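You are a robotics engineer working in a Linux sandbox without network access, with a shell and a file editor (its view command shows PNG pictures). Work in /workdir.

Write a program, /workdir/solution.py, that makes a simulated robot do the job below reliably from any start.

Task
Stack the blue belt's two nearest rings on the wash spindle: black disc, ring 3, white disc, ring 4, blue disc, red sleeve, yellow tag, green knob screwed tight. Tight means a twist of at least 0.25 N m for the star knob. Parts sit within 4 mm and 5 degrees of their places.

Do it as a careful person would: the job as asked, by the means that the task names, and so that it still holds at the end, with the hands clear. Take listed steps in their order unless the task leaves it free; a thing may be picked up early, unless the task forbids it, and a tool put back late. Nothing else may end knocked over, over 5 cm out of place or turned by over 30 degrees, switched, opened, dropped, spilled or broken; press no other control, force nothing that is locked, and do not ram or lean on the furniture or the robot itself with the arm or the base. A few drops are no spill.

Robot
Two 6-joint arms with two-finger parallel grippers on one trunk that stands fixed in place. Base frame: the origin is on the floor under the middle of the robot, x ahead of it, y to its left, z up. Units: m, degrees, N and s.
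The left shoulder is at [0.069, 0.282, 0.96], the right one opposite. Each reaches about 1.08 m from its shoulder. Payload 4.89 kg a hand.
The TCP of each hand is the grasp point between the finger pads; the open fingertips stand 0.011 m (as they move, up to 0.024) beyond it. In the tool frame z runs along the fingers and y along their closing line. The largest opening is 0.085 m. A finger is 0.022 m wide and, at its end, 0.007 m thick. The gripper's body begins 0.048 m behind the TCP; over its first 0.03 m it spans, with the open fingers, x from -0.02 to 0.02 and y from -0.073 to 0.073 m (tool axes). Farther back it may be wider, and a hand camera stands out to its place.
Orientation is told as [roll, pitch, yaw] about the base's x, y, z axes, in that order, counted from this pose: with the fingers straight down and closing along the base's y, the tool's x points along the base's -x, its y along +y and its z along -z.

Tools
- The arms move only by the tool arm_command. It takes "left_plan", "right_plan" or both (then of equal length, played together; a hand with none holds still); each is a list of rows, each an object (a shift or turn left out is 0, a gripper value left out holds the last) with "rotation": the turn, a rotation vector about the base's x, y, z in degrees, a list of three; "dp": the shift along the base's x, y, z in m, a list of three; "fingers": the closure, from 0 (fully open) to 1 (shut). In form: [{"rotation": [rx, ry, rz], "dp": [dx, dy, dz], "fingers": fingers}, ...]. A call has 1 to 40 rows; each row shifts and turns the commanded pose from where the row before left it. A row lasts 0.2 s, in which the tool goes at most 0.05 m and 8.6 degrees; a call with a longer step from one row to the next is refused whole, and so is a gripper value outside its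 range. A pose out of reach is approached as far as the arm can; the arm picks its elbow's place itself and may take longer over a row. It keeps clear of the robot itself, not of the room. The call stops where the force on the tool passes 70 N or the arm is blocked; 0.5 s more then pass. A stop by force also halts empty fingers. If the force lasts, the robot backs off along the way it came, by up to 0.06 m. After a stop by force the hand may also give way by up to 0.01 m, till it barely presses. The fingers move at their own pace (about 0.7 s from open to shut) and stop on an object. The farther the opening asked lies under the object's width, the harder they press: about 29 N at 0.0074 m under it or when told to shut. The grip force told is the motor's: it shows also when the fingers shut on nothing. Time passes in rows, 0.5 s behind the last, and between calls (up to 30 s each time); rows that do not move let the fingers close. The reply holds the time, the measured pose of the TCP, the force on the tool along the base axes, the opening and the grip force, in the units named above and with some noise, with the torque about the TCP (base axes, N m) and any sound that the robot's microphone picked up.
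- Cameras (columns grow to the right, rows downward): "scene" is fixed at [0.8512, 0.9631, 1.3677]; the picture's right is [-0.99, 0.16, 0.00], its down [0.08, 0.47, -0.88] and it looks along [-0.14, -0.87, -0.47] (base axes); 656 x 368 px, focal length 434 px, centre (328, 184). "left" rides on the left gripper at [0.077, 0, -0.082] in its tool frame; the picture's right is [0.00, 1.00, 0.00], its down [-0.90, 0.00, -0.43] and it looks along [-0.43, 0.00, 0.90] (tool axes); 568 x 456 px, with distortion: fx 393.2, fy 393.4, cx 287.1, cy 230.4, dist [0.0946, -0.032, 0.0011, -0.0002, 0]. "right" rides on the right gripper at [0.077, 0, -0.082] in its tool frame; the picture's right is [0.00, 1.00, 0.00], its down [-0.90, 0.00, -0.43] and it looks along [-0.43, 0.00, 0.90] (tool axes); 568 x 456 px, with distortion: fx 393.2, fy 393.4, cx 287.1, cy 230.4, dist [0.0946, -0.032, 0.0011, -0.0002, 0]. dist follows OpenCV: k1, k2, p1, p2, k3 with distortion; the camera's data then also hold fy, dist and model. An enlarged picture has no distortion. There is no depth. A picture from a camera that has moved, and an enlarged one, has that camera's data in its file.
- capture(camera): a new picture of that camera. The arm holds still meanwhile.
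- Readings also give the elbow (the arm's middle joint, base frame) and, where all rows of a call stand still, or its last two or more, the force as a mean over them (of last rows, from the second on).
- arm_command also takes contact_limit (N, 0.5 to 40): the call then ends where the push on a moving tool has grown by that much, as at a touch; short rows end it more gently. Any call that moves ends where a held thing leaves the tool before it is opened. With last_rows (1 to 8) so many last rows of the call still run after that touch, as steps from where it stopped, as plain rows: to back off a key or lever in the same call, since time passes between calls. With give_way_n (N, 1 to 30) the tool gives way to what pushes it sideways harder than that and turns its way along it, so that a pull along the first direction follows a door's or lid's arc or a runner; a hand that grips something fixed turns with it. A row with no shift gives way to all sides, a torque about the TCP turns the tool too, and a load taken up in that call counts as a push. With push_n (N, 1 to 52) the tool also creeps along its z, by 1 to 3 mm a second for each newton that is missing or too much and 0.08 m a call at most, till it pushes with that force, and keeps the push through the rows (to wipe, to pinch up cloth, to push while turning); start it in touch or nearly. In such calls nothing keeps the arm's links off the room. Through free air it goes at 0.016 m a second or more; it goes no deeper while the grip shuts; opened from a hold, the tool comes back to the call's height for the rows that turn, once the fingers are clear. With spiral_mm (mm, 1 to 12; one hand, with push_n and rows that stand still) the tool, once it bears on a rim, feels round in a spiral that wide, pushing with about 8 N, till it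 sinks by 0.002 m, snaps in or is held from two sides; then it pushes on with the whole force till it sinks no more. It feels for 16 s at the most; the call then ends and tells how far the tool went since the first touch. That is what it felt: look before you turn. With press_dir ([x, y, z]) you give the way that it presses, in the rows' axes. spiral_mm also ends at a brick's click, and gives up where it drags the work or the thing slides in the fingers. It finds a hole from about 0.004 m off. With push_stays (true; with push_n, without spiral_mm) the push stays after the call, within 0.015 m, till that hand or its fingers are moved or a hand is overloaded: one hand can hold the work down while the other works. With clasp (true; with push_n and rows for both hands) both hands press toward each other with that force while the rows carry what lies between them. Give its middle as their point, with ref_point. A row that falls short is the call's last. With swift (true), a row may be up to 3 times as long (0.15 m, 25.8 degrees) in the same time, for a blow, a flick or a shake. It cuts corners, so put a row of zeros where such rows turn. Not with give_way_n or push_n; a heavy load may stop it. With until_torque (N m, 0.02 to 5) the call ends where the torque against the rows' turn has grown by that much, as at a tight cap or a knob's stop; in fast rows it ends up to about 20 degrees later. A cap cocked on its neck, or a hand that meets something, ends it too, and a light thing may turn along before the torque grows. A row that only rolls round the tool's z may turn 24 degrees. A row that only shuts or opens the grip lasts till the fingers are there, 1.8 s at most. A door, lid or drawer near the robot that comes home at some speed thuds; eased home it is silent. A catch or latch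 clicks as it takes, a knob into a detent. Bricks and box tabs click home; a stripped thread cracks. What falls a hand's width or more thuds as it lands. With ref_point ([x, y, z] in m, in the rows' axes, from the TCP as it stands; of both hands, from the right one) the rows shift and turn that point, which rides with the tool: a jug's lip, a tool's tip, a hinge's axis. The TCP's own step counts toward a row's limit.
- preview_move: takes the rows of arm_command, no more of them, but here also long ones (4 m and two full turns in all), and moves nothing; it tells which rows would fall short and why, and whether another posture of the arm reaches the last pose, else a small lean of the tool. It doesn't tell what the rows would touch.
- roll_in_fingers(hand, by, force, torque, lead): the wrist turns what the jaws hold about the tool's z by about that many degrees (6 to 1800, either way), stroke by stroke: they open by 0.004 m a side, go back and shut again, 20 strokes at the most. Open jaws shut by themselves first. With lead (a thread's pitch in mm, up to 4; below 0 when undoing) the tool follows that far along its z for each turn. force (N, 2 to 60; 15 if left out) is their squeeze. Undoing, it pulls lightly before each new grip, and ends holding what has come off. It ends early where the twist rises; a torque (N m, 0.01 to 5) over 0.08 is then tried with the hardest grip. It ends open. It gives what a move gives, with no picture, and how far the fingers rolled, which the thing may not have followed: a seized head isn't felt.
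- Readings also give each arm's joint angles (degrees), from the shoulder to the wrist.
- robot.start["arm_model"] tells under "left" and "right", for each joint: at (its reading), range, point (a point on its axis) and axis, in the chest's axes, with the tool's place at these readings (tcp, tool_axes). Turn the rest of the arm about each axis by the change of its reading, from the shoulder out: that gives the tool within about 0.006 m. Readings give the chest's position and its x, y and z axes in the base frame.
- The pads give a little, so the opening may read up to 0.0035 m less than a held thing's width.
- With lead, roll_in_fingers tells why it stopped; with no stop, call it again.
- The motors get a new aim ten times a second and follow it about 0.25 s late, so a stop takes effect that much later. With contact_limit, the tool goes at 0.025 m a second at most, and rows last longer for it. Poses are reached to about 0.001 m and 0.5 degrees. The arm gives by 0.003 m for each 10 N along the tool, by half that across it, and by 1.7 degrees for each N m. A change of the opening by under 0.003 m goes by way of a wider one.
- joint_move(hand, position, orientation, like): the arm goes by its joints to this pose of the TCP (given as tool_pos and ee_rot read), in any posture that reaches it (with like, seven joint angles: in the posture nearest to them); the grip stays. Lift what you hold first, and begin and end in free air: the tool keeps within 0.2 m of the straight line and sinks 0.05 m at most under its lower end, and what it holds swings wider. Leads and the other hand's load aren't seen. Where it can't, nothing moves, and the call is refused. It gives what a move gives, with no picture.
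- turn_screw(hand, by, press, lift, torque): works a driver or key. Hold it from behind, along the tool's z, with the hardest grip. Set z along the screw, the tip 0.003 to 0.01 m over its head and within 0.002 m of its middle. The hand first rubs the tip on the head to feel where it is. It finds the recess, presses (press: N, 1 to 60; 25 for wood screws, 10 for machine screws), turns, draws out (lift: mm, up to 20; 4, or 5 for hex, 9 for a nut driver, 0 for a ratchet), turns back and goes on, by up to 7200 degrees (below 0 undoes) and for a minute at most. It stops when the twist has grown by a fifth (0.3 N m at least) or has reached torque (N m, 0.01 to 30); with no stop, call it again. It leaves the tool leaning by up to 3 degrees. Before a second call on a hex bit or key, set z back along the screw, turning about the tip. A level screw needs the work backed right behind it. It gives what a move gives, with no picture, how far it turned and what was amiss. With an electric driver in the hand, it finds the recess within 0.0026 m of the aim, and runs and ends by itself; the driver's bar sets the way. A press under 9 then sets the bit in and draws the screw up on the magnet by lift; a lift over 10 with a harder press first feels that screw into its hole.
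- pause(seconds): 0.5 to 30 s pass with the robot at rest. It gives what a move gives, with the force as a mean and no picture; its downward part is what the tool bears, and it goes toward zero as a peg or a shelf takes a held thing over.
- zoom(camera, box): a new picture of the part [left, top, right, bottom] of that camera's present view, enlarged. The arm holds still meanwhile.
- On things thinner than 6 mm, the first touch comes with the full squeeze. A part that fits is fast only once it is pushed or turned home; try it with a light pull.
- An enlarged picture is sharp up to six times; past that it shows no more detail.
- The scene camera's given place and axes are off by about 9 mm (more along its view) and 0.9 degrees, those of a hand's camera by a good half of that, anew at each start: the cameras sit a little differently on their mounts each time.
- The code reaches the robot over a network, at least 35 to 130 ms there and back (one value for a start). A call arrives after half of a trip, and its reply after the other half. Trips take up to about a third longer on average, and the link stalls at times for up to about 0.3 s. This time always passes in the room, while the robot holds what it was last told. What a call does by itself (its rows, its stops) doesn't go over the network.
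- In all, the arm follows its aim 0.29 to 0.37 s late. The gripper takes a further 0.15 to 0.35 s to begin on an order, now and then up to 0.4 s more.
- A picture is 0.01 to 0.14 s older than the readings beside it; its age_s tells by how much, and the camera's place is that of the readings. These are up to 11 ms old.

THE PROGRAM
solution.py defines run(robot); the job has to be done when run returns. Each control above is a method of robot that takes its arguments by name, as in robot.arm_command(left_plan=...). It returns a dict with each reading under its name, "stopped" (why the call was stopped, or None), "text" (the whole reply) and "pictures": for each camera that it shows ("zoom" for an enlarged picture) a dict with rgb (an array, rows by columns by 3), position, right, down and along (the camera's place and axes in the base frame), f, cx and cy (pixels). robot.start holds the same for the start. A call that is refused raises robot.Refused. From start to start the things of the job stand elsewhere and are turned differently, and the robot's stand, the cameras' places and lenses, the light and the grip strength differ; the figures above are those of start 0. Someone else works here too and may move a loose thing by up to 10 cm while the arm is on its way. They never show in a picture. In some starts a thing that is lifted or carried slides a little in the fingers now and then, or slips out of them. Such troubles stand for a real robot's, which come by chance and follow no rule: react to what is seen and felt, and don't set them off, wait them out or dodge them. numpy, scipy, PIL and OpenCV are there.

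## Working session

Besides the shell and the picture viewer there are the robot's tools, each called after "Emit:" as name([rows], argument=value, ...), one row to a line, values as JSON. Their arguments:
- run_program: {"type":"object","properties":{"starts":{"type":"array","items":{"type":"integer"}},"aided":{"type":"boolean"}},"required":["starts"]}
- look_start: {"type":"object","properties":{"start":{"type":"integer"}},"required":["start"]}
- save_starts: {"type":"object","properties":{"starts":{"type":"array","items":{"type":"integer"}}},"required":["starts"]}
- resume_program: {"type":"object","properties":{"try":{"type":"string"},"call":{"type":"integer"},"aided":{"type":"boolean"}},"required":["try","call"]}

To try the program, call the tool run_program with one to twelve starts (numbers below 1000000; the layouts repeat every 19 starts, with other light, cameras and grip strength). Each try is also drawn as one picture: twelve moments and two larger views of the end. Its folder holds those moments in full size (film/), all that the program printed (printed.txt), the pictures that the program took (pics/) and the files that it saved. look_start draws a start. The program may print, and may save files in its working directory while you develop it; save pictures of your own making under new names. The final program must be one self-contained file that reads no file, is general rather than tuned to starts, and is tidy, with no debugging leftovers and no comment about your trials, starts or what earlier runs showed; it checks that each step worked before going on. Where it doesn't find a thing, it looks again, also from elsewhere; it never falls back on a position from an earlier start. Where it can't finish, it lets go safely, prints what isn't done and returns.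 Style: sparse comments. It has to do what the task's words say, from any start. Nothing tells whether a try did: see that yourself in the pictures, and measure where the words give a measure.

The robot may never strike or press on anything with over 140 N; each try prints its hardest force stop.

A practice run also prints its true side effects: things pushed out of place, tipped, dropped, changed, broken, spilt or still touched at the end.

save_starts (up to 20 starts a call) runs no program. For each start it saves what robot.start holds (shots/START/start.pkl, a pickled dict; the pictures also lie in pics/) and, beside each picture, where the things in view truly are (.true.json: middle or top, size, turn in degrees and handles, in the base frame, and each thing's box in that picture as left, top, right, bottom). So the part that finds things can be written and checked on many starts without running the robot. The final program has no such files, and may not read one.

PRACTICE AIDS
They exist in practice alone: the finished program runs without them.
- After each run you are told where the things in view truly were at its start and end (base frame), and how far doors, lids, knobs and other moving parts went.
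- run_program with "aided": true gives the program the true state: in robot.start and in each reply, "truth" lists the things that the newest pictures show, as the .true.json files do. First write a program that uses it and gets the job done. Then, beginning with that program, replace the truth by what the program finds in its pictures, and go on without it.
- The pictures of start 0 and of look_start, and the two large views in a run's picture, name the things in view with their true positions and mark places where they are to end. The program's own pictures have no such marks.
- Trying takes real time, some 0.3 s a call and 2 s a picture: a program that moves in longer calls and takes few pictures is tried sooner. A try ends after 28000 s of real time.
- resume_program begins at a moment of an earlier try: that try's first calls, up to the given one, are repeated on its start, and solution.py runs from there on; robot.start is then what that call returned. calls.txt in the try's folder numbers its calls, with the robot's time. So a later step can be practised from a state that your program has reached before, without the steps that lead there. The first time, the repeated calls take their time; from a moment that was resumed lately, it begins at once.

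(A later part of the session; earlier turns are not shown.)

```bash
cd /workdir; cat src/a_shapes.py src/b_vision.py
```

```text
"""Stacks discs, rings, sleeve and tag on the wash spindle and screws the star knob tight."""
from contextlib import suppress
from functools import lru_cache
from itertools import combinations, product

import cv2
import numpy as np
from scipy.optimize import least_squares
from scipy.spatial.transform import Rotation

MM = 0.001
UP = np.array([0.0, 0.0, 1.0])
FINGERS_DOWN = np.diag([-1.0, 1.0, -1.0])
STILL = {"dp": [0, 0, 0]}
FULL_OPENING = 0.085
CAMERA_PLACE = np.array([0.077, 0.0, -0.082])
CAMERA_AXIS = np.array([-0.43, 0.0, 0.903])
USUAL_BENCH_HEIGHT = 0.8
BELT_HEIGHT = 80 * MM
SPINDLE_HEIGHT = 149 * MM
SHOULDER_HEIGHT = 128 * MM
PLATE = np.array([59.7, 44.7, 19.3]) * MM


class Retry(Exception):
    """A step failed in a way that another attempt may mend."""


class GiveUp(Exception):
    """The job cannot be finished."""


def unit(v):
    return v / np.linalg.norm(v, axis=-1, keepdims=True)


def turn(rotvec):
    return Rotation.from_rotvec(rotvec).as_matrix()


def rotvec(matrix):
    return Rotation.from_matrix(matrix).as_rotvec()


def spin(degrees):
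    c, s = np.cos(np.radians(degrees)), np.sin(np.radians(degrees))
    return np.array([[c, -s, 0], [s, c, 0], [0, 0, 1]])


def attitude(yaw, tilt):
    """Tool axes. A positive tilt raises the camera's side; the fingers then point to yaw + 180."""
    return spin(yaw) @ turn([0, np.radians(tilt), 0]) @ FINGERS_DOWN


def apart(a, b):
    return float(np.hypot(a[0] - b[0], a[1] - b[1]))


def slant(axis):
    return float(np.degrees(np.arccos(np.clip(axis[2], -1, 1))))


def circle(radius, z, count):
    a = np.linspace(0, 2 * np.pi, count, endpoint=False)
    return (np.c_[radius * np.cos(a), radius * np.sin(a), np.full(count, z)],
            np.c_[-np.sin(a), np.cos(a), np.zeros(count)])


def plate_outline(count):
    along = np.linspace(-0.95, 0.95, count)
    points, tangents = [], []
    for axis, side in product((0, 1), (-1, 1)):
        edge = np.tile([side, side, 1.0], (count, 1))
        edge[:, axis] = along
        points.append(edge * PLATE)
        tangents.append(np.tile(np.eye(3)[axis], (count, 1)))
    return np.vstack(points), np.vstack(tangents)


class Shape:
    """A turned part in mm: visible rims (r, z) and solid walls (r, z0, z1, bore)."""

    def __init__(self, rims, walls, colour=None, width=0, finger_height=0, tilts=None, plate=False):
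        self.rims, self.walls = np.array(rims) * MM, np.array(walls) * MM
        self.colour, self.tilts, self.plate = colour, tilts, plate
        self.width, self.finger_height = width * MM, finger_height * MM
        self.span = min(self.width + 16 * MM, FULL_OPENING)
        self.radius, self.height = self.walls[:, 0].max(), self.walls[:, 2].max()

    def hides(self, points, eye):
        ray = eye - points
        rise = np.where(abs(ray[:, 2]) < 1e-6, 1e-6, ray[:, 2])
        nearest = -(points * ray)[:, :2].sum(1) / ((ray[:, :2] ** 2).sum(1) + 1e-12)
        hidden = np.zeros(len(points), bool)
        for radius, low, high, bore in self.walls:
            ends = (np.array([[low + 0.4 * MM], [high - 0.4 * MM]]) - points[:, 2]) / rise
            t0, t1 = np.maximum(ends.min(0), 0), ends.max(0)
            r0, r1, least = (np.linalg.norm((points + ray * t[:, None])[:, :2], axis=1)
                             for t in (t0, t1, np.clip(nearest, t0, np.maximum(t0, t1))))
            hidden |= (t1 > t0) & (least < radius - 0.5 * MM) & (np.maximum(r0, r1) > bore + 0.5 * MM)
        return hidden

    def edges(self, eye):
        """Points and tangents of the edges seen from eye, in the part's own axes."""
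        curves = [circle(r, z, int(24 + r * 1400)) for r, z in self.rims]
        for radius, low, high, _ in self.walls:
            if high - low > 15 * MM and np.hypot(*eye[:2]) > 1.5 * radius:
                z = np.arange(low + 2 * MM, high - MM, 3 * MM)
                for side in (-1, 1):
                    a = np.arctan2(eye[1], eye[0]) + side * np.arccos(radius / np.hypot(*eye[:2]))
                    curves.append((np.outer(z, UP) + [radius * np.cos(a), radius * np.sin(a), 0],
                                   np.tile(UP, (len(z), 1))))
        if self.plate:
            curves.append(plate_outline(30))
        points, tangents = map(np.vstack, zip(*curves))
        seen = ~self.hides(points, eye)
        return points[seen], tangents[seen]

    def hull(self):
        return np.vstack([circle(r, z, 20)[0] for r, low, high, _ in self.walls for z in (low, high)])


# The hand's possible tilts and their merits. Low on the spindle only a tilted hand clears the shaft.
TILTED = {45: 0, 40: -0.3, 50: -0.3, 55: -0.6, 35: -0.7}
ANY_TILT = {45: 0, 0: -0.5}
RING = Shape([(40, 25.7), (38, 26), (40, 0.3)], [(40, 0, 26, 29)], "steel", 80, 7, TILTED)
SHAPES = {
    "black disc": Shape([(8.5, 18), (25.2, 18), (28, 15.2), (35, 6), (35, 0), (8.4, 0)],
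                        [(35, 0, 6, 8.4), (28, 6, 15, 8.4), (25, 15, 18, 8.4)], "black", 56, 7.3, TILTED),
    "ring 3": RING,
    "white disc": Shape([(10.5, 30), (8.4, 28), (25.2, 30), (28, 27.2), (35, 18), (35, 12), (8.4, 2)],
                        [(28, 0, 12, 8.4), (35, 12, 18, 8.4), (28, 18, 27, 8.4), (25, 27, 30, 10.5)],
                        "white", 56, 19.3, TILTED),
    "ring 4": RING,
    "blue disc": Shape([(8.5, 32), (19.3, 32), (35, 18), (35, 12), (8.5, 2)],
                       [(28, 0, 12, 8.4), (35, 12, 18, 8.4), (20, 18, 31.5, 8.4)], "blue", 40, 20, ANY_TILT),
    "red sleeve": Shape([(10, 20), (8.4, 18.5), (13.9, 20), (13.9, 0), (8.4, 1.5)],
                        [(14, 0, 20, 8.4)], "red", 28, 4, ANY_TILT),
    "yellow tag": Shape([(8.4, 10), (23.9, 10), (23.9, 0), (8.4, 0)], [(24, 0, 10, 8.4)], "yellow", 48, 1.8, ANY_TILT),
    "green knob": Shape([(5.3, 22), (17.4, 22), (19.8, 10)], [(20, 0, 10, 5), (17.4, 10, 22, 5)], "green", 39.5, 5, {0: 0}),
}
SEATS = dict(zip(SHAPES, np.array([20, 26, 40, 58, 72, 104, 124, 134]) * MM))
RINGS = ("ring 3", "ring 4")
KNOB = "green knob"
BENCH_PARTS = [name for name in SHAPES if name not in RINGS]


@lru_cache(None)
def spindle_shape(stacked=()):
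    rims = [(4, 149), (5, 147.6), (7.9, 127.5), (8, 20)]
    walls = [(7.9, 20, 127.5, 0), (4.9, 127.5, 148, 0)]
    for name in stacked:
        seat = SEATS[name] / MM
        rims += [(r, z + seat) for r, z in SHAPES[name].rims / MM if r > 12]
        walls += [(r, low + seat, high + seat, bore) for r, low, high, bore in SHAPES[name].walls / MM]
    return Shape(rims, walls, plate=True)


def fingertip(opening):
    """How far the fingertips stand beyond the TCP; the linkage carries them forward as they shut."""
    return 0.011 + 0.93 * (np.sqrt(0.057 ** 2 - (opening / 2 - 0.0047) ** 2) - 0.0427)


def finger_boxes(opening):
    y, z = opening / 2, fingertip(opening)
    boxes = [((-0.011, y, z - 0.038), (0.011, y + 0.0075, z)),
             ((-0.011, y + 0.007, z - 0.04), (0.011, y + 0.015, z - 0.007)),
             ((-0.016, y + 0.001, z - 0.058), (0.016, y + 0.031, z - 0.038))]
    return [np.array(box) * [1, side, 1] for box in boxes for side in (-1, 1)]


@lru_cache(None)
def hand_balls(opening_mm):
    """The hand as balls (x, y, z, radius) in tool axes; the fingers' have no radius."""
    balls = []
    for low, high in finger_boxes(opening_mm * MM):
        balls += [(*p, 0) for p in product(*(np.linspace(a, b, int(abs(b - a) / 0.011) + 2) for a, b in zip(low, high)))]
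    balls += [(0, y, z, 0.018) for y in np.linspace(-0.056, 0.056, 9) for z in (-0.064, -0.085)]
    balls += [(-0.042, y, z, 0.015) for y in (-0.008, 0.008) for z in (-0.094, -0.112)]
    balls += [(0.082, 0, -0.1, 0.019), (0.055, 0, -0.116, 0.01), (0, 0, -0.125, 0.042), (0, 0, -0.16, 0.042)]
    balls += [(0, 0, z, 0.05) for z in (-0.2, -0.242, -0.27)]
    return np.array(balls)
class View:
    """A hand camera's picture; its pose follows the arm's present estimate of the camera's mount."""

    def __init__(self, picture, arm):
        self.arm, self.rgb = arm, picture["rgb"]
        self.tool_pos, self.tool_rot, self.opening = arm.pos, arm.rot, arm.opening
        self.given_pos = np.array(picture["position"], float)
        self.given_rot = turn(rotvec(np.column_stack([picture[k] for k in ("right", "down", "along")])))
        self.focal = np.array([picture["f"], picture.get("fy", picture["f"])])
        self.centre = np.array([picture["cx"], picture["cy"]])
        self.distortion = picture.get("dist", np.zeros(5))
        self.image = cv2.GaussianBlur(np.sqrt(self.rgb.astype(np.float32) / 255 + 0.01), (0, 0), 0.7)
        self.mask_fingers()

    def pose(self, mount=None):
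        mount = self.arm.mount if mount is None else mount
        return self.given_pos + self.given_rot @ mount[:3], self.given_rot @ turn(mount[3:])

    def project(self, points, mount=None):
        pos, rot = self.pose(mount)
        q = (points - pos) @ rot
        depth = np.maximum(q[..., 2], 0.005)
        x, y = np.clip(q[..., 0] / depth, -1.3, 1.3), np.clip(q[..., 1] / depth, -1.1, 1.1)
        k1, k2, p1, p2, k3 = self.distortion
        r2 = x * x + y * y
        k = 1 + r2 * (k1 + r2 * (k2 + r2 * k3))
        return np.stack([x * k + 2 * p1 * x * y + p2 * (r2 + 2 * x * x),
                         y * k + p1 * (r2 + 2 * y * y) + 2 * p2 * x * y], -1) * self.focal + self.centre

    def mask_fingers(self):
        self.free = np.zeros(self.rgb.shape[:2], np.uint8)
        self.free[3:-3, 3:-3] = 1
        for low, high in finger_boxes(self.opening):
            corners = np.array(list(product(*zip(low, high))))
            self.mask(self.tool_pos + corners @ self.tool_rot.T, 3 if self.arm.calibrated else 25)

    def mask(self, points, margin):
        outline = cv2.convexHull(self.project(points).round().astype(np.int32))
        cv2.fillConvexPoly(self.free, outline, 0)
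        cv2.polylines(self.free, [outline], True, 0, 2 * margin)

    def sample(self, pixels, image=None):
        grid = pixels.astype(np.float32).reshape(len(pixels), -1, 2)
        values = cv2.remap(self.image if image is None else image, grid, None, cv2.INTER_LINEAR)
        return values.reshape(pixels.shape[:-1] + values.shape[2:])

    def sees(self, points):
        return self.sample(self.project(points), self.free) > 0

    def covers(self, shape, pos):
        return self.sees(pos + shape.hull()).mean()

    def pixel_size(self, point):
        pos, rot = self.pose()
        return max((point - pos) @ rot[:, 2], 0.05) / self.focal[0]

    def colour(self, points):
        points = points[self.sees(points)]
        if len(points) < 6:
            return None
        return np.median(self.sample(self.project(points), self.rgb), axis=0) + 4.0

    def flatten(self, centre, half, step):
        """The level square round centre as if seen from above: pixels to sample and their x, y."""
        offsets = np.arange(-round(half / step), round(half / step) + 1) * step
        x, y = np.meshgrid(centre[0] + offsets, centre[1] + offsets)
        return self.project(np.dstack([x, y, np.full_like(x, centre[2])])), x, y


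def edge_field(view, centre, half, step):
    """Edge strength on a level plane as cosine and sine of twice the edge's direction."""
    pixels, x, y = view.flatten(centre, half, step)
    blur = 0.5 * step / view.pixel_size(centre)
    image = cv2.GaussianBlur(view.image, (0, 0), blur) if blur > 0.7 else view.image
    flat = view.sample(pixels, image)
    gx, gy = cv2.Sobel(flat, -1, 1, 0, scale=0.125), cv2.Sobel(flat, -1, 0, 1, scale=0.125)
    power = (gx * gx + gy * gy).sum(2) + 1e-10
    weight = view.sample(pixels, view.free) / (np.sqrt(power) * (np.sqrt(power) + 0.02))
    return ((gx * gx - gy * gy).sum(2) * weight, (2 * gx * gy).sum(2) * weight), x, y


def correlate(field, points, tangents, step):
    reach = int(abs(points[:, :2]).max() / step) + 3
    cells = (points[:, :2] / step).round().astype(int) + reach
    total = 0
    for part, weight in zip(field, (tangents[:, 1] ** 2 - tangents[:, 0] ** 2, -2 * tangents[:, 0] * tangents[:, 1])):
        kernel = np.zeros((2 * reach + 1,) * 2, np.float32)
        np.add.at(kernel, (cells[:, 1], cells[:, 0]), weight / len(points))
        total = total + cv2.filter2D(part, -1, kernel, borderType=cv2.BORDER_CONSTANT)
    return total


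def scan(view, shape, centre, reach, count=1, yaws=range(0, 180, 4)):
    """The best places (score, position, axes) for an upright shape within reach of centre."""
    step = 1.4 * MM if reach > 0.05 else max(0.6 * MM, view.pixel_size(centre))
    if shape.plate:
        field, x, y = edge_field(view, centre + UP * PLATE[2], reach + 0.08, step)
        points, tangents = plate_outline(100)
        score, yaw = np.full(x.shape, -1.0), np.zeros(x.shape)
        for angle in yaws:
            trial = correlate(field, points @ spin(angle).T, tangents @ spin(angle).T, step)
            yaw[trial > score] = angle
            score = np.maximum(score, trial)
    else:
        rims = [(r, z) for r, z in shape.rims if z > 3 * MM]
        score = 0
        for r, z in rims:
            field, x, y = edge_field(view, centre + UP * z, reach + shape.radius + 3 * MM, step)
            score = score + correlate(field, *circle(r, 0, 240), step) / len(rims)
        yaw = np.zeros(x.shape)
    score[np.maximum(abs(x - centre[0]), abs(y - centre[1])) > reach] = -1
    found = []
    for _ in range(count):
        best = np.unravel_index(score.argmax(), score.shape)
        found.append((score[best], np.array([x[best], y[best], centre[2]]), spin(yaw[best])))
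        score[np.hypot(x - x[best], y - y[best]) < 0.02] = -1
    return found


def trace(view, points, tangents, width):
    """For each model point the nearest strong edge across it: pixel, normal, offset and strength."""
    pixels = view.project(points)
    along = unit(view.project(points + 1e-4 * tangents) - pixels + 1e-9)
    normal = along[:, ::-1] * [1, -1]
    offsets = np.arange(-width - 1, width + 1.01, 0.5)
    line = pixels[:, None] + normal[:, None] * offsets[:, None]
    profile = sum(view.sample(line + along[:, None] * k) for k in (-1, 0, 1)) / 3
    slope = np.linalg.norm(profile[:, 2:] - profile[:, :-2], axis=2)
    before, here, after, offsets = slope[:, :-2], slope[:, 1:-1], slope[:, 2:], offsets[2:-2]
    peaks = here * ((here >= before) & (here >= after))
    i = np.argmax(peaks / (peaks + 0.03) * np.exp(-0.5 * (offsets / width) ** 2), axis=1)
    k = np.arange(len(i))
    bend = np.minimum(before[k, i] - 2 * here[k, i] + after[k, i], -1e-6)
    offset = offsets[i] + 0.25 * np.clip((before[k, i] - after[k, i]) / bend, -1, 1)
    return pixels, normal, offset, peaks[k, i]


class Sight:
    """A fitted pose; support is the share of the expected edges that the picture bears out."""

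    def __init__(self, pos, rot, support=0.0):
        self.pos, self.rot, self.support = pos, rot, support


def fit(view, shape, pos, rot, slack, basis=np.eye(3), widths=(3, 2, 2, 1.5, 1.5)):
    """Fits the shape's edges. slack: how far it may shift (mm) along and turn (degrees) about basis."""
    sigma = np.r_[np.array(slack[:3]) * MM, np.radians(slack[3:])] + 1e-7
    origin = pos + rot[:, 2] * (0 if shape.plate else shape.height / 2)
    delta = np.zeros(6)

    def posed(d):
        twist = turn(basis @ d[3:])
        return origin + basis @ d[:3] + twist @ (pos - origin), twist @ rot

    for width in widths:
        p, r = posed(delta)
        local, tangents = shape.edges((view.pose()[0] - p) @ r)
        seen = view.sees(p + local @ r.T)
        if seen.sum() < 30:
            return Sight(pos, rot)
        local, tangents = local[seen], tangents[seen]
        pixels, normal, offset, strength = trace(view, p + local @ r.T, tangents @ r.T, width)
        moved = [posed(delta + 1e-5 * e) for e in np.eye(6)]
        jacobian = np.column_stack([((view.project(q + local @ s.T) - pixels) * normal).sum(1) for q, s in moved]) / 1e-5
        change = np.zeros(6)
        for _ in range(4):
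            weight = strength / (strength + 0.02) / (1 + ((offset - jacobian @ change) / (0.3 * width)) ** 2) ** 2
            change = np.linalg.solve(jacobian.T * weight @ jacobian + np.diag(sigma ** -2),
                                     jacobian.T @ (weight * offset) - delta / sigma ** 2)
        delta += change
    tolerance = max(0.7, 0.35 * MM / view.pixel_size(pos))
    borne = (abs(offset - jacobian @ change) < tolerance) & (strength > 0.012)
    overexposed = ~borne & (view.sample(pixels, view.rgb).min(1) > 245)
    return Sight(*posed(delta), borne.sum() / max(len(borne) - overexposed.sum(), 0.5 * len(seen)))


def colour_name(rgb):
    hue, saturation, _ = cv2.cvtColor(np.float32([[rgb / rgb.max()]]), cv2.COLOR_RGB2HSV)[0, 0]
    if saturation < 0.24:
        return "grey"
    return "red" if hue < 25 or hue > 320 else "yellow" if hue < 85 else "green" if hue < 175 else "blue"


def colour_matches(view, shape, sight):
    radius, _, top, bore = shape.walls[-1]
    face = view.colour(sight.pos + circle((radius + bore) / 2 + MM, top, 40)[0] @ sight.rot.T)
    around = view.colour(np.vstack([sight.pos + circle(shape.radius + d, 0, 40)[0] for d in (0.012, 0.022)]))
    if face is None or around is None:
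        return False
    if shape.colour in ("black", "white"):
        return colour_name(face / around) == "grey" and (face.sum() > around.sum()) == (shape.colour == "white")
    if shape.colour == "steel":
        return colour_name(face) in ("grey", "blue", "yellow") and face.min() > 0.55 * face.max()
    return colour_name(face / around if colour_name(around) == "grey" else face) == shape.colour


def find(view, shape, centre, reach, yaws=range(0, 180, 4)):
    """All upright things of this shape within reach of centre, the best first."""
    height, depths = (0.3, [0]) if view.arm.calibrated else (10, [0, -0.009, 0.009, -0.018, 0.018])
    slack = (5, 5, height, 0, 0, 3 if shape.plate else 0)
    sights = []
    for score, pos, rot in scan(view, shape, centre, reach, 5 if reach > 0.05 else 1, yaws):
        if score > 0.1:
            ray = unit(pos - view.pose()[0])
            sight = max((fit(view, shape, pos + depth * ray, rot, slack) for depth in depths), key=lambda s: s.support)
            if sight.support > 0.45 and (shape.plate or colour_matches(view, shape, sight)):
                sights.append(sight)
    return sorted(sights, key=lambda s: -s.support)


def find_again(view, shape, known):
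    """The thing at or close to its known pose, or None."""
    starts = [(known.pos, known.rot), scan(view, shape, known.pos, 0.01, 1, yaws_near(known.rot, 6))[0][1:]]
    slack = (5, 5, 0.3, 0, 0, 3 if shape.plate else 0)
    sight = max((fit(view, shape, *start, slack, widths=(5, 3, 2, 2, 1.5, 1.5)) for start in starts),
                key=lambda s: s.support)
    sight.pos = np.r_[sight.pos[:2], known.pos[2]]
    return sight if sight.support > 0.34 else None


def yaws_near(rot, spread):
    return np.degrees(np.arctan2(rot[1, 0], rot[0, 0])) + np.arange(-spread, spread + 1, 2)
```

```bash
cd /workdir; cat src/c_arm.py src/d_reading.py src/e_cell.py
```

```text
class Pose:
    def __init__(self, pos, yaw, tilt):
        self.pos, self.yaw, self.tilt = np.array(pos, float), yaw, tilt
        self.rot, self.level = attitude(yaw, tilt), spin(yaw)

    def moved(self, shift):
        return Pose(self.pos + shift, self.yaw, self.tilt)

    def backed(self, back, up):
        return self.moved(self.level @ [back, 0, up])

    def at_height(self, z):
        return self.moved(UP * (z - self.pos[2]))


def viewpoint(target, distance, yaw, tilt):
    """The tool pose from which the hand's camera looks at target."""
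    return Pose(target - attitude(yaw, tilt) @ (CAMERA_PLACE + distance * CAMERA_AXIS), yaw, tilt)


def grasp_pose(shape, pos, yaw, tilt):
    """The fingers' lowest edge lies on the part's axis, finger_height above its bottom."""
    edge = [-0.011 if tilt else 0, 0, fingertip(shape.width)]
    return Pose(pos + UP * shape.finger_height - attitude(yaw, tilt) @ edge, yaw, tilt)


class Arm:
    def __init__(self, robot, side):
        self.robot, self.side = robot, side
        model = robot.start["arm_model"][side]
        points, axes = np.array(model["point"]) + robot.start["chest position"], np.array(model["axis"])
        self.base = np.r_[points[0, :2], points[1, 2]]
        self.upper, self.fore = (np.linalg.norm(np.cross(points[b] - points[a], axes[1])) for a, b in ((1, 3), (3, 4)))
        self.link = abs((points[6] - points[5]) @ axes[5])
        self.tool = abs((np.array(model["tcp"]) - model["point"][5]) @ axes[6])
        self.offset = (points[5] - self.base) @ axes[1]
        self.rest = Pose([0.35, np.sign(self.base[1]) * 0.62, 1.2], 0, 0)
        self.mount, self.calibrated = np.zeros(6), False
        self.read(robot.start)

    def read(self, reply):
        self.pos, self.force = (np.array(reply[f"{self.side}_{key}"]) for key in ("tool_pos", "force"))
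        self.rot = Rotation.from_euler("xyz", reply[f"{self.side}_ee_rot"], degrees=True).as_matrix() @ FINGERS_DOWN
        self.opening = reply[f"{self.side}_opening"]
        yaw = np.degrees(np.arctan2(-self.rot[0, 1], self.rot[1, 1]))
        fingers = self.rot[:, 2] @ spin(yaw)
        self.pose = Pose(self.pos, yaw, np.degrees(np.arctan2(-fingers[0], -fingers[2])))
        return reply

    def heading(self, point):
        d = point - self.base
        return np.degrees(np.arctan2(d[1], d[0]) - np.arcsin(np.clip(self.offset / np.hypot(*d[:2]), -1, 1)))

    def posture(self, pose):
        """The last joint's angle, the reach to spare, the yaw without a wrap, and the forearm's and wrist's joints."""
        wrist = pose.pos - self.tool * pose.rot[:, 2]
        heading = self.heading(wrist)
        out, side = spin(heading).T[:2]
        link = -unit(np.cross(pose.rot[:, 2], side))
        roll = np.degrees(np.arctan2(np.cross(link, pose.rot[:, 0]) @ pose.rot[:, 2], link @ pose.rot[:, 0]))
        knuckle = wrist + self.link * link
        end = knuckle - self.offset * side
        span = np.linalg.norm(end - self.base)
        rise = np.arctan2(end[2] - self.base[2], (end - self.base) @ out) + np.arccos(
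            np.clip((self.upper ** 2 + span ** 2 - self.fore ** 2) / (2 * self.upper * span), -1, 1))
        elbow = self.base + self.upper * (np.cos(rise) * out + np.sin(rise) * UP)
        yaw = pose.yaw + 360 * round((heading - roll - pose.yaw) / 360)
        return roll, self.upper + self.fore - span, yaw, (elbow, end, knuckle, wrist)

    def reaches(self, pose):
        roll, spare, _, _ = self.posture(pose)
        return abs(roll) < 168 and 3 * MM < spare < 0.56 and pose.pos[0] > 0.3

    def within_reach(self, pose):
        for _ in range(80):
            if self.posture(pose)[1] > 2 * MM:
                break
            pose = pose.moved(unit((self.base - pose.pos) * [1, 1, 0]) * 8 * MM)
        return pose

    def balls(self, pose, opening):
        hand = hand_balls(round(opening / MM))
        joints = self.posture(pose)[3]
        links = np.vstack([np.linspace(a, b, n) for a, b, n in zip(joints, joints[1:], (10, 4, 4))])
        return np.vstack([np.c_[pose.pos + hand[:, :3] @ pose.rot.T, hand[:, 3]],
                          np.c_[links, np.full(len(links), 0.055)]])

    def path(self, start, goal):
        """Poses along the straight way, turning so that the last joint stays within its range."""
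        first, last = self.posture(start)[2], self.posture(goal)[2]
        count = int(max(np.linalg.norm(goal.pos - start.pos) / 0.04, np.hypot(last - first, goal.tilt - start.tilt) / 8))
        poses = []
        for t in np.arange(1, count + 1) / (count + 1):
            pose = self.within_reach(Pose(start.pos + t * (goal.pos - start.pos), first + t * (last - first),
                                          start.tilt + t * (goal.tilt - start.tilt)))
            for _ in range(20):
                roll, _, yaw, _ = self.posture(pose)
                if abs(roll) < 171 and abs(yaw - pose.yaw) < 1:
                    break
                pose = Pose(pose.pos, pose.yaw + 2 * np.sign(self.heading(pose.pos) - pose.yaw), pose.tilt)
            poses.append(pose)
        return poses + [goal]

    def play(self, rows, **options):
        """Runs the rows; returns why they were stopped, or None."""
        for i in range(0, len(rows), 40):
            reply = self.read(self.robot.arm_command(**{f"{self.side}_plan": rows[i:i + 40]}, **options))
            if reply["stopped"]:
                return reply["stopped"]
        return None

    def rows(self, goals, step):
        rows, pos, rot = [], self.pos, self.rot
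        for start, goal in zip([self.pose, *goals], goals):
            for pose in self.path(start, goal):
                shift, twist = pose.pos - pos, np.degrees(rotvec(pose.rot @ rot.T))
                count = int(max(np.linalg.norm(shift) / step, np.linalg.norm(twist) / 8.3)) + 1
                rows += [{"dp": (shift / count).tolist(), "rotation": (twist / count).tolist()}] * count
                pos, rot = pose.pos, pose.rot
        return rows

    def move(self, *goals, step=0.045, tolerance=8 * MM):
        stopped = self.play(self.rows(goals, step) + [STILL])
        if stopped or np.linalg.norm(self.pos - goals[-1].pos) > tolerance:
            raise Retry(stopped or f"the {self.side} hand did not arrive")

    def settle(self, goal, tolerance=0.6 * MM):
        for _ in range(4):
            error = (self.pos - goal.pos) * [1, 1, 0.7]
            if np.linalg.norm(error) < tolerance and np.linalg.norm(rotvec(self.rot @ goal.rot.T)) < 0.007:
                break
            self.move(goal, step=0.01)

    def feel(self, goal, step, force, **options):
        """Moves until it touches something; tells whether it did."""
        return bool(self.play(self.rows([goal], step), contact_limit=force, **options))

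    def set_fingers(self, opening):
        self.play([{"fingers": float(np.clip(1 - opening / FULL_OPENING, 0, 1))}])

    def holds(self, shape):
        return -4.5 * MM < self.opening - shape.width < 2.5 * MM

    def look(self):
        return View(self.robot.capture(camera=self.side)["pictures"][self.side], self)

    def look_closer(self, view, points):
        pixels = view.project(points)
        size = np.array(view.free.shape[::-1])
        low, high = np.clip(pixels.min(0) - 12, 0, size - 60), np.clip(pixels.max(0) + 12, 60, size)
        box = [*low.astype(int).tolist(), *np.maximum(high, low + 60).astype(int).tolist()]
        return View(self.robot.zoom(camera=self.side, box=box)["pictures"]["zoom"], self)
STROKES = {
    "ring 3": [[(-0.2, 0.1), (0.02, 0), (0.17, 0.17), (0.1, 0.3), (-0.07, 0.46), (0.1, 0.6), (0.21, 0.72),
                (0.13, 0.91), (0, 1), (-0.2, 0.91)]],
    "ring 4": [[(0.04, 0), (-0.23, 0.65), (0.23, 0.64)], [(0.11, 0.29), (0.09, 1)]],
}


def find_belt(view, height):
    """The middle of the blue belt's near end, with x along the belt."""
    pixels, x, y = view.flatten(np.r_[view.pose()[0][:2] + [0.2, 0], height], 0.4, 2 * MM)
    red, green, blue = view.sample(pixels, view.rgb).astype(float).transpose(2, 0, 1)
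    mask = (blue > 1.5 * red + 8) & (blue > 1.3 * green) & (view.sample(pixels, view.free) > 0)
    _, labels, stats, _ = cv2.connectedComponentsWithStats(
        cv2.morphologyEx(mask.astype(np.uint8), cv2.MORPH_CLOSE, np.ones((5, 5))))
    if len(stats) < 2:
        return None
    largest = labels == 1 + stats[1:, cv2.CC_STAT_AREA].argmax()
    corners = cv2.boxPoints(cv2.minAreaRect(np.float32(np.c_[x[largest], y[largest]] / MM))) * MM
    short, long = sorted((corners[1] - corners[0], corners[2] - corners[1]), key=np.linalg.norm)
    if not 0.1 < np.linalg.norm(short) < 0.145 or np.linalg.norm(long) < 0.22:
        return None
    long = long * np.sign(long @ corners.mean(0))
    end = np.r_[corners.mean(0) - long / 2, height]
    if not view.sees(end[None] - 0.02 * np.r_[unit(long), 0])[0]:
        return None
    return Sight(end, spin(np.degrees(np.arctan2(long[1], long[0]))))


def unroll_wall(view, pos, other):
    """The ink on the side of a ring that faces the camera, upright, at two pixels a millimetre."""
    eye = view.pose()[0]
    facing = np.arctan2(*(eye - pos)[1::-1])
    a, z = np.meshgrid(facing + np.arange(-100, 101) / 80, np.arange(49, 2, -1) * 0.5 * MM)
    points = pos + np.dstack([RING.radius * np.cos(a), RING.radius * np.sin(a), z])
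    grey = view.sample(view.project(points), view.rgb).astype(np.float32).mean(2) + 4
    ink = 1 - grey / cv2.morphologyEx(cv2.GaussianBlur(grey, (0, 0), 1), cv2.MORPH_CLOSE, np.ones((9, 9)))
    ink[~view.sees(points)] = 0
    ink[RING.hides(points.reshape(-1, 3) - other, eye - other).reshape(ink.shape)] = 0
    return cv2.GaussianBlur(np.clip(ink, 0, 0.5), (0, 0), 1.2)


def digit_score(ink, digit):
    """How well the strokes of the digit, in any likely size and slant, match the ink."""
    ink, best = cv2.copyMakeBorder(ink, 8, 8, 0, 0, cv2.BORDER_CONSTANT), 0.0
    for height, width, slope in product((30, 34, 38, 42), (0.85, 1, 1.2), (-0.15, 0, 0.15)):
        template = np.zeros((height + 10, 36), np.uint8)
        for x, y in (np.array(stroke).T for stroke in STROKES[digit]):
            line = np.c_[18 + height * (width * x + slope * (y - 0.5)), 5 + height * y]
            cv2.polylines(template, [np.int32(line * 8)], False, 255, 2, cv2.LINE_AA, 3)
        template = cv2.GaussianBlur(np.float32(template), (0, 0), 1.5)
        best = max(best, cv2.matchTemplate(ink, template, cv2.TM_CCOEFF_NORMED).max())
    return best


def calibrate(arm, sightings, places, bench, bench_doubt):
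    """Adjusts the camera's mount, the things' places and the bench's height to the sightings.

    A sighting is (view, name, height above the bench, pixel)."""
    names = sorted({name for _, name, _, _ in sightings})

    def misfit(x):
        spots = dict(zip(names, x[7:].reshape(-1, 2)))
        errors = [view.project(np.r_[spots[name], x[6] + height], x[:6]) - pixel for view, name, height, pixel in sightings]
        return np.r_[np.ravel(errors), x[:3] / 0.04, x[3:6] / 0.08, 0.4 * (x[6] - bench) / bench_doubt]

    x = np.r_[arm.mount, bench, np.ravel([places[name][:2] for name in names])]
    for scale in (4, 0.6):
        x = least_squares(misfit, x, loss="cauchy", f_scale=scale, x_scale=MM).x
    arm.mount = x[:6]
    return {name: np.r_[xy, x[6]] for name, xy in zip(names, x[7:].reshape(-1, 2))}, np.median(abs(misfit(x)))
# The fixed machinery, in mm from the middle of the blue belt's near end: x from, x to, y from, y to, height.
END_STOP = (-14, -2, -72, 73, 96)
SENSORS = [(20, 46, 72, 85, 103), (22, 46, -75, -69, 102)]
CONVEYORS = [(-14, 900, -74, 76, 80), (68, 900, 174, 282, 74), (77, 900, 167, 282, 98), (68, 900, -220, -80, 83)]
TRAY_AND_SCALE = (-18, 900, 312, 850, 36)
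BINS = (-30, 900, 830, 1200, 300)
MACHINERY = np.array([END_STOP, *SENSORS, *CONVEYORS, TRAY_AND_SCALE, BINS]) * MM


def distance_outside(*excess):
    """The distance to a box or post, from how far a point lies outside each of its bounds."""
    excess = np.array(excess)
    return np.linalg.norm(np.maximum(excess, 0), axis=0) + np.minimum(excess.max(0), 0)


class Cell:
    """What is known of the bench and of the things on it."""

    def __init__(self):
        self.bench = USUAL_BENCH_HEIGHT
        self.belt = self.spindle = None
        self.parts, self.stacked, self.spots = {}, (), []

    def seat(self, name):
        return self.spindle.pos + UP * SEATS[name]

    def machinery_gap(self, points, tops=MACHINERY[:, 4]):
        x, y = ((points - self.belt.pos) @ self.belt.rot).T[:2, :, None]
        x0, x1, y0, y1, _ = MACHINERY.T
        return distance_outside(np.maximum(x0 - x, x - x1), np.maximum(y0 - y, y - y1),
                                points[:, 2:] - self.bench - tops).min(1)

    def spindle_gap(self, points):
        x, y, z = ((points - self.spindle.pos) @ self.spindle.rot).T
        gaps = [distance_outside(abs(x) - PLATE[0], abs(y) - PLATE[1], z - PLATE[2])]
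        gaps += [distance_outside(np.hypot(x, y) - r, z - top) for r, _, top, _ in spindle_shape(self.stacked).walls]
        return np.min(gaps, axis=0)

    def parts_gap(self, points, without):
        gaps = [distance_outside(np.hypot(*(points - part.pos).T[:2]) - SHAPES[name].radius,
                                 points[:, 2] - part.pos[2] - SHAPES[name].height)
                for name, part in self.parts.items() if name != without]
        return np.min([np.ones(len(points)), *gaps], axis=0)

    def clearance(self, balls, name=None, at_work=None):
        """The least gap round the balls. Fingers at_work may come close to the bench, the belt or the spindle."""
        points, radius = balls[:, :3], balls[:, 3]
        exempt = (radius == 0) * float(at_work is not None)
        machinery = self.machinery_gap(points)
        if at_work == "belt":
            lowered = np.where(MACHINERY[:, 4] == BELT_HEIGHT, 0, MACHINERY[:, 4])
            machinery = np.where(exempt, self.machinery_gap(points, lowered), machinery)
        gaps = [points[:, 2] - self.bench + exempt, machinery, self.parts_gap(points, name),
                self.spindle_gap(points) + exempt * (at_work == "spindle")]
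        return (np.min(gaps, axis=0) - radius).min()

    def leaves_room(self, balls, name):
        """Whether a load may pass here, even if someone has just shifted the spindle."""
        x, y, z = (balls[:, :3] - self.spindle.pos).T
        berth = distance_outside(np.hypot(x, y) - 0.11, z - SPINDLE_HEIGHT) - balls[:, 3]
        return min(berth.min(), self.clearance(balls, name)) > 0.015

    def on_open_bench(self, pos):
        return self.machinery_gap(np.r_[pos[:2], self.bench][None])[0] > 0.005

    def on_belt(self, pos):
        along, across, _ = (pos - self.belt.pos) @ self.belt.rot
        return 0.02 < along < 0.55 and abs(across) < 0.06

    def front_margin(self, pos):
        """How far pos lies behind the foremost spot that is known to be on the bench."""
        return max((pos - spot) @ self.belt.rot[:, 0] for spot in self.spots)

    def free_spots(self, name):
        """Places between known spots of the bench, the roomiest first."""
        spots = np.array([a + t * (b - a) for a, b in combinations(self.spots, 2) for t in np.linspace(0, 1, 7)])
        room = np.min([self.machinery_gap(spots), self.spindle_gap(spots), self.parts_gap(spots, name)], axis=0)
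        merit = np.minimum(room, 0.09) + np.minimum([self.front_margin(spot) for spot in spots], 0.06)
        return [spots[i] for i in np.argsort(-merit) if room[i] > SHAPES[name].radius + 0.015]


def staging_pose(seated, name):
    """Beside and above the spindle's tip, where the camera sees it past the part."""
    return seated.backed(0.04 + 0.07 * min(seated.tilt, 45) / 45, SPINDLE_HEIGHT - SEATS[name] + 0.02)


def stances(cell, arm, name, pos, tilt, least_gap):
    """(merit, last joint's angle, yaw) of each way in which the arm can take or set the part at pos."""
    shape, found = SHAPES[name], []
    place = "spindle" if apart(pos, cell.spindle.pos) < MM else "belt" if cell.on_belt(pos) else "bench"
    for yaw in np.arange(-180, 180, 5 if least_gap > 0 else 2.5):
        pose = grasp_pose(shape, pos, yaw, tilt)
        rise = SPINDLE_HEIGHT - SEATS[name] + 0.015 if place == "spindle" else 0.05
        if not (arm.reaches(pose) and arm.reaches(pose.backed(0, rise))):
            continue
        gap = cell.clearance(arm.balls(pose, shape.span), name, place)
        roll, spare, _, _ = arm.posture(pose)
        merit = np.interp(gap / MM, (-5, 2, 6, 12, 20), (-2.5, 0.5, 1.1, 1.6, 2))
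        merit += 0.5 * min(spare / 0.04, 1) - 0.02 * max(abs(roll) - 155, 0)
        staging = staging_pose(pose, name)
        if place == "spindle":
            merit += 8 * min(cell.front_margin(staging.pos) - 0.05, 0)
        if gap > least_gap and (place != "spindle" or arm.reaches(staging)):
            found.append((merit, roll, yaw))
    return found


class Plan:
    """How to carry a part: to the spindle, or first to a relay spot on the bench."""

    def __init__(self, merit, arm, tilt, take_yaw, set_yaw, relay):
        self.merit, self.arm, self.tilt, self.relay = merit, arm, tilt, relay
        self.take_yaw, self.set_yaw = take_yaw, set_yaw


def plan_transfer(cell, arms, name):
    tilts = SHAPES[name].tilts

    def ways(pos):
        return {(arm, tilt): stances(cell, arm, name, pos, tilt, least_gap) for arm, tilt in product(arms, tilts)}

    def best(takes, sets, relay=None):
        plans = (Plan(tilts[tilt] + a[0] + b[0] - 0.004 * abs(a[1] - b[1]), arm, tilt, a[2], b[2], relay)
                 for arm, tilt in takes for a, b in product(takes[arm, tilt], sets[arm, tilt]))
        return max(plans, key=lambda plan: plan.merit, default=None)

    # The models of hand and machinery are generous, so a slight overlap is a last resort, guarded by touch.
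    for least_gap in (2 * MM, -4 * MM):
        takes, sets = ways(cell.parts[name].pos), ways(cell.seat(name))
        if plan := best(takes, sets):
            return plan
        if any(takes.values()) and any(sets.values()):
            for spot in cell.free_spots(name)[:30]:
                between = ways(spot)
                if best(between, sets) and (plan := best(takes, between, spot)):
                    return plan
    raise GiveUp(f"no hand can bring the {name} to the spindle")
```

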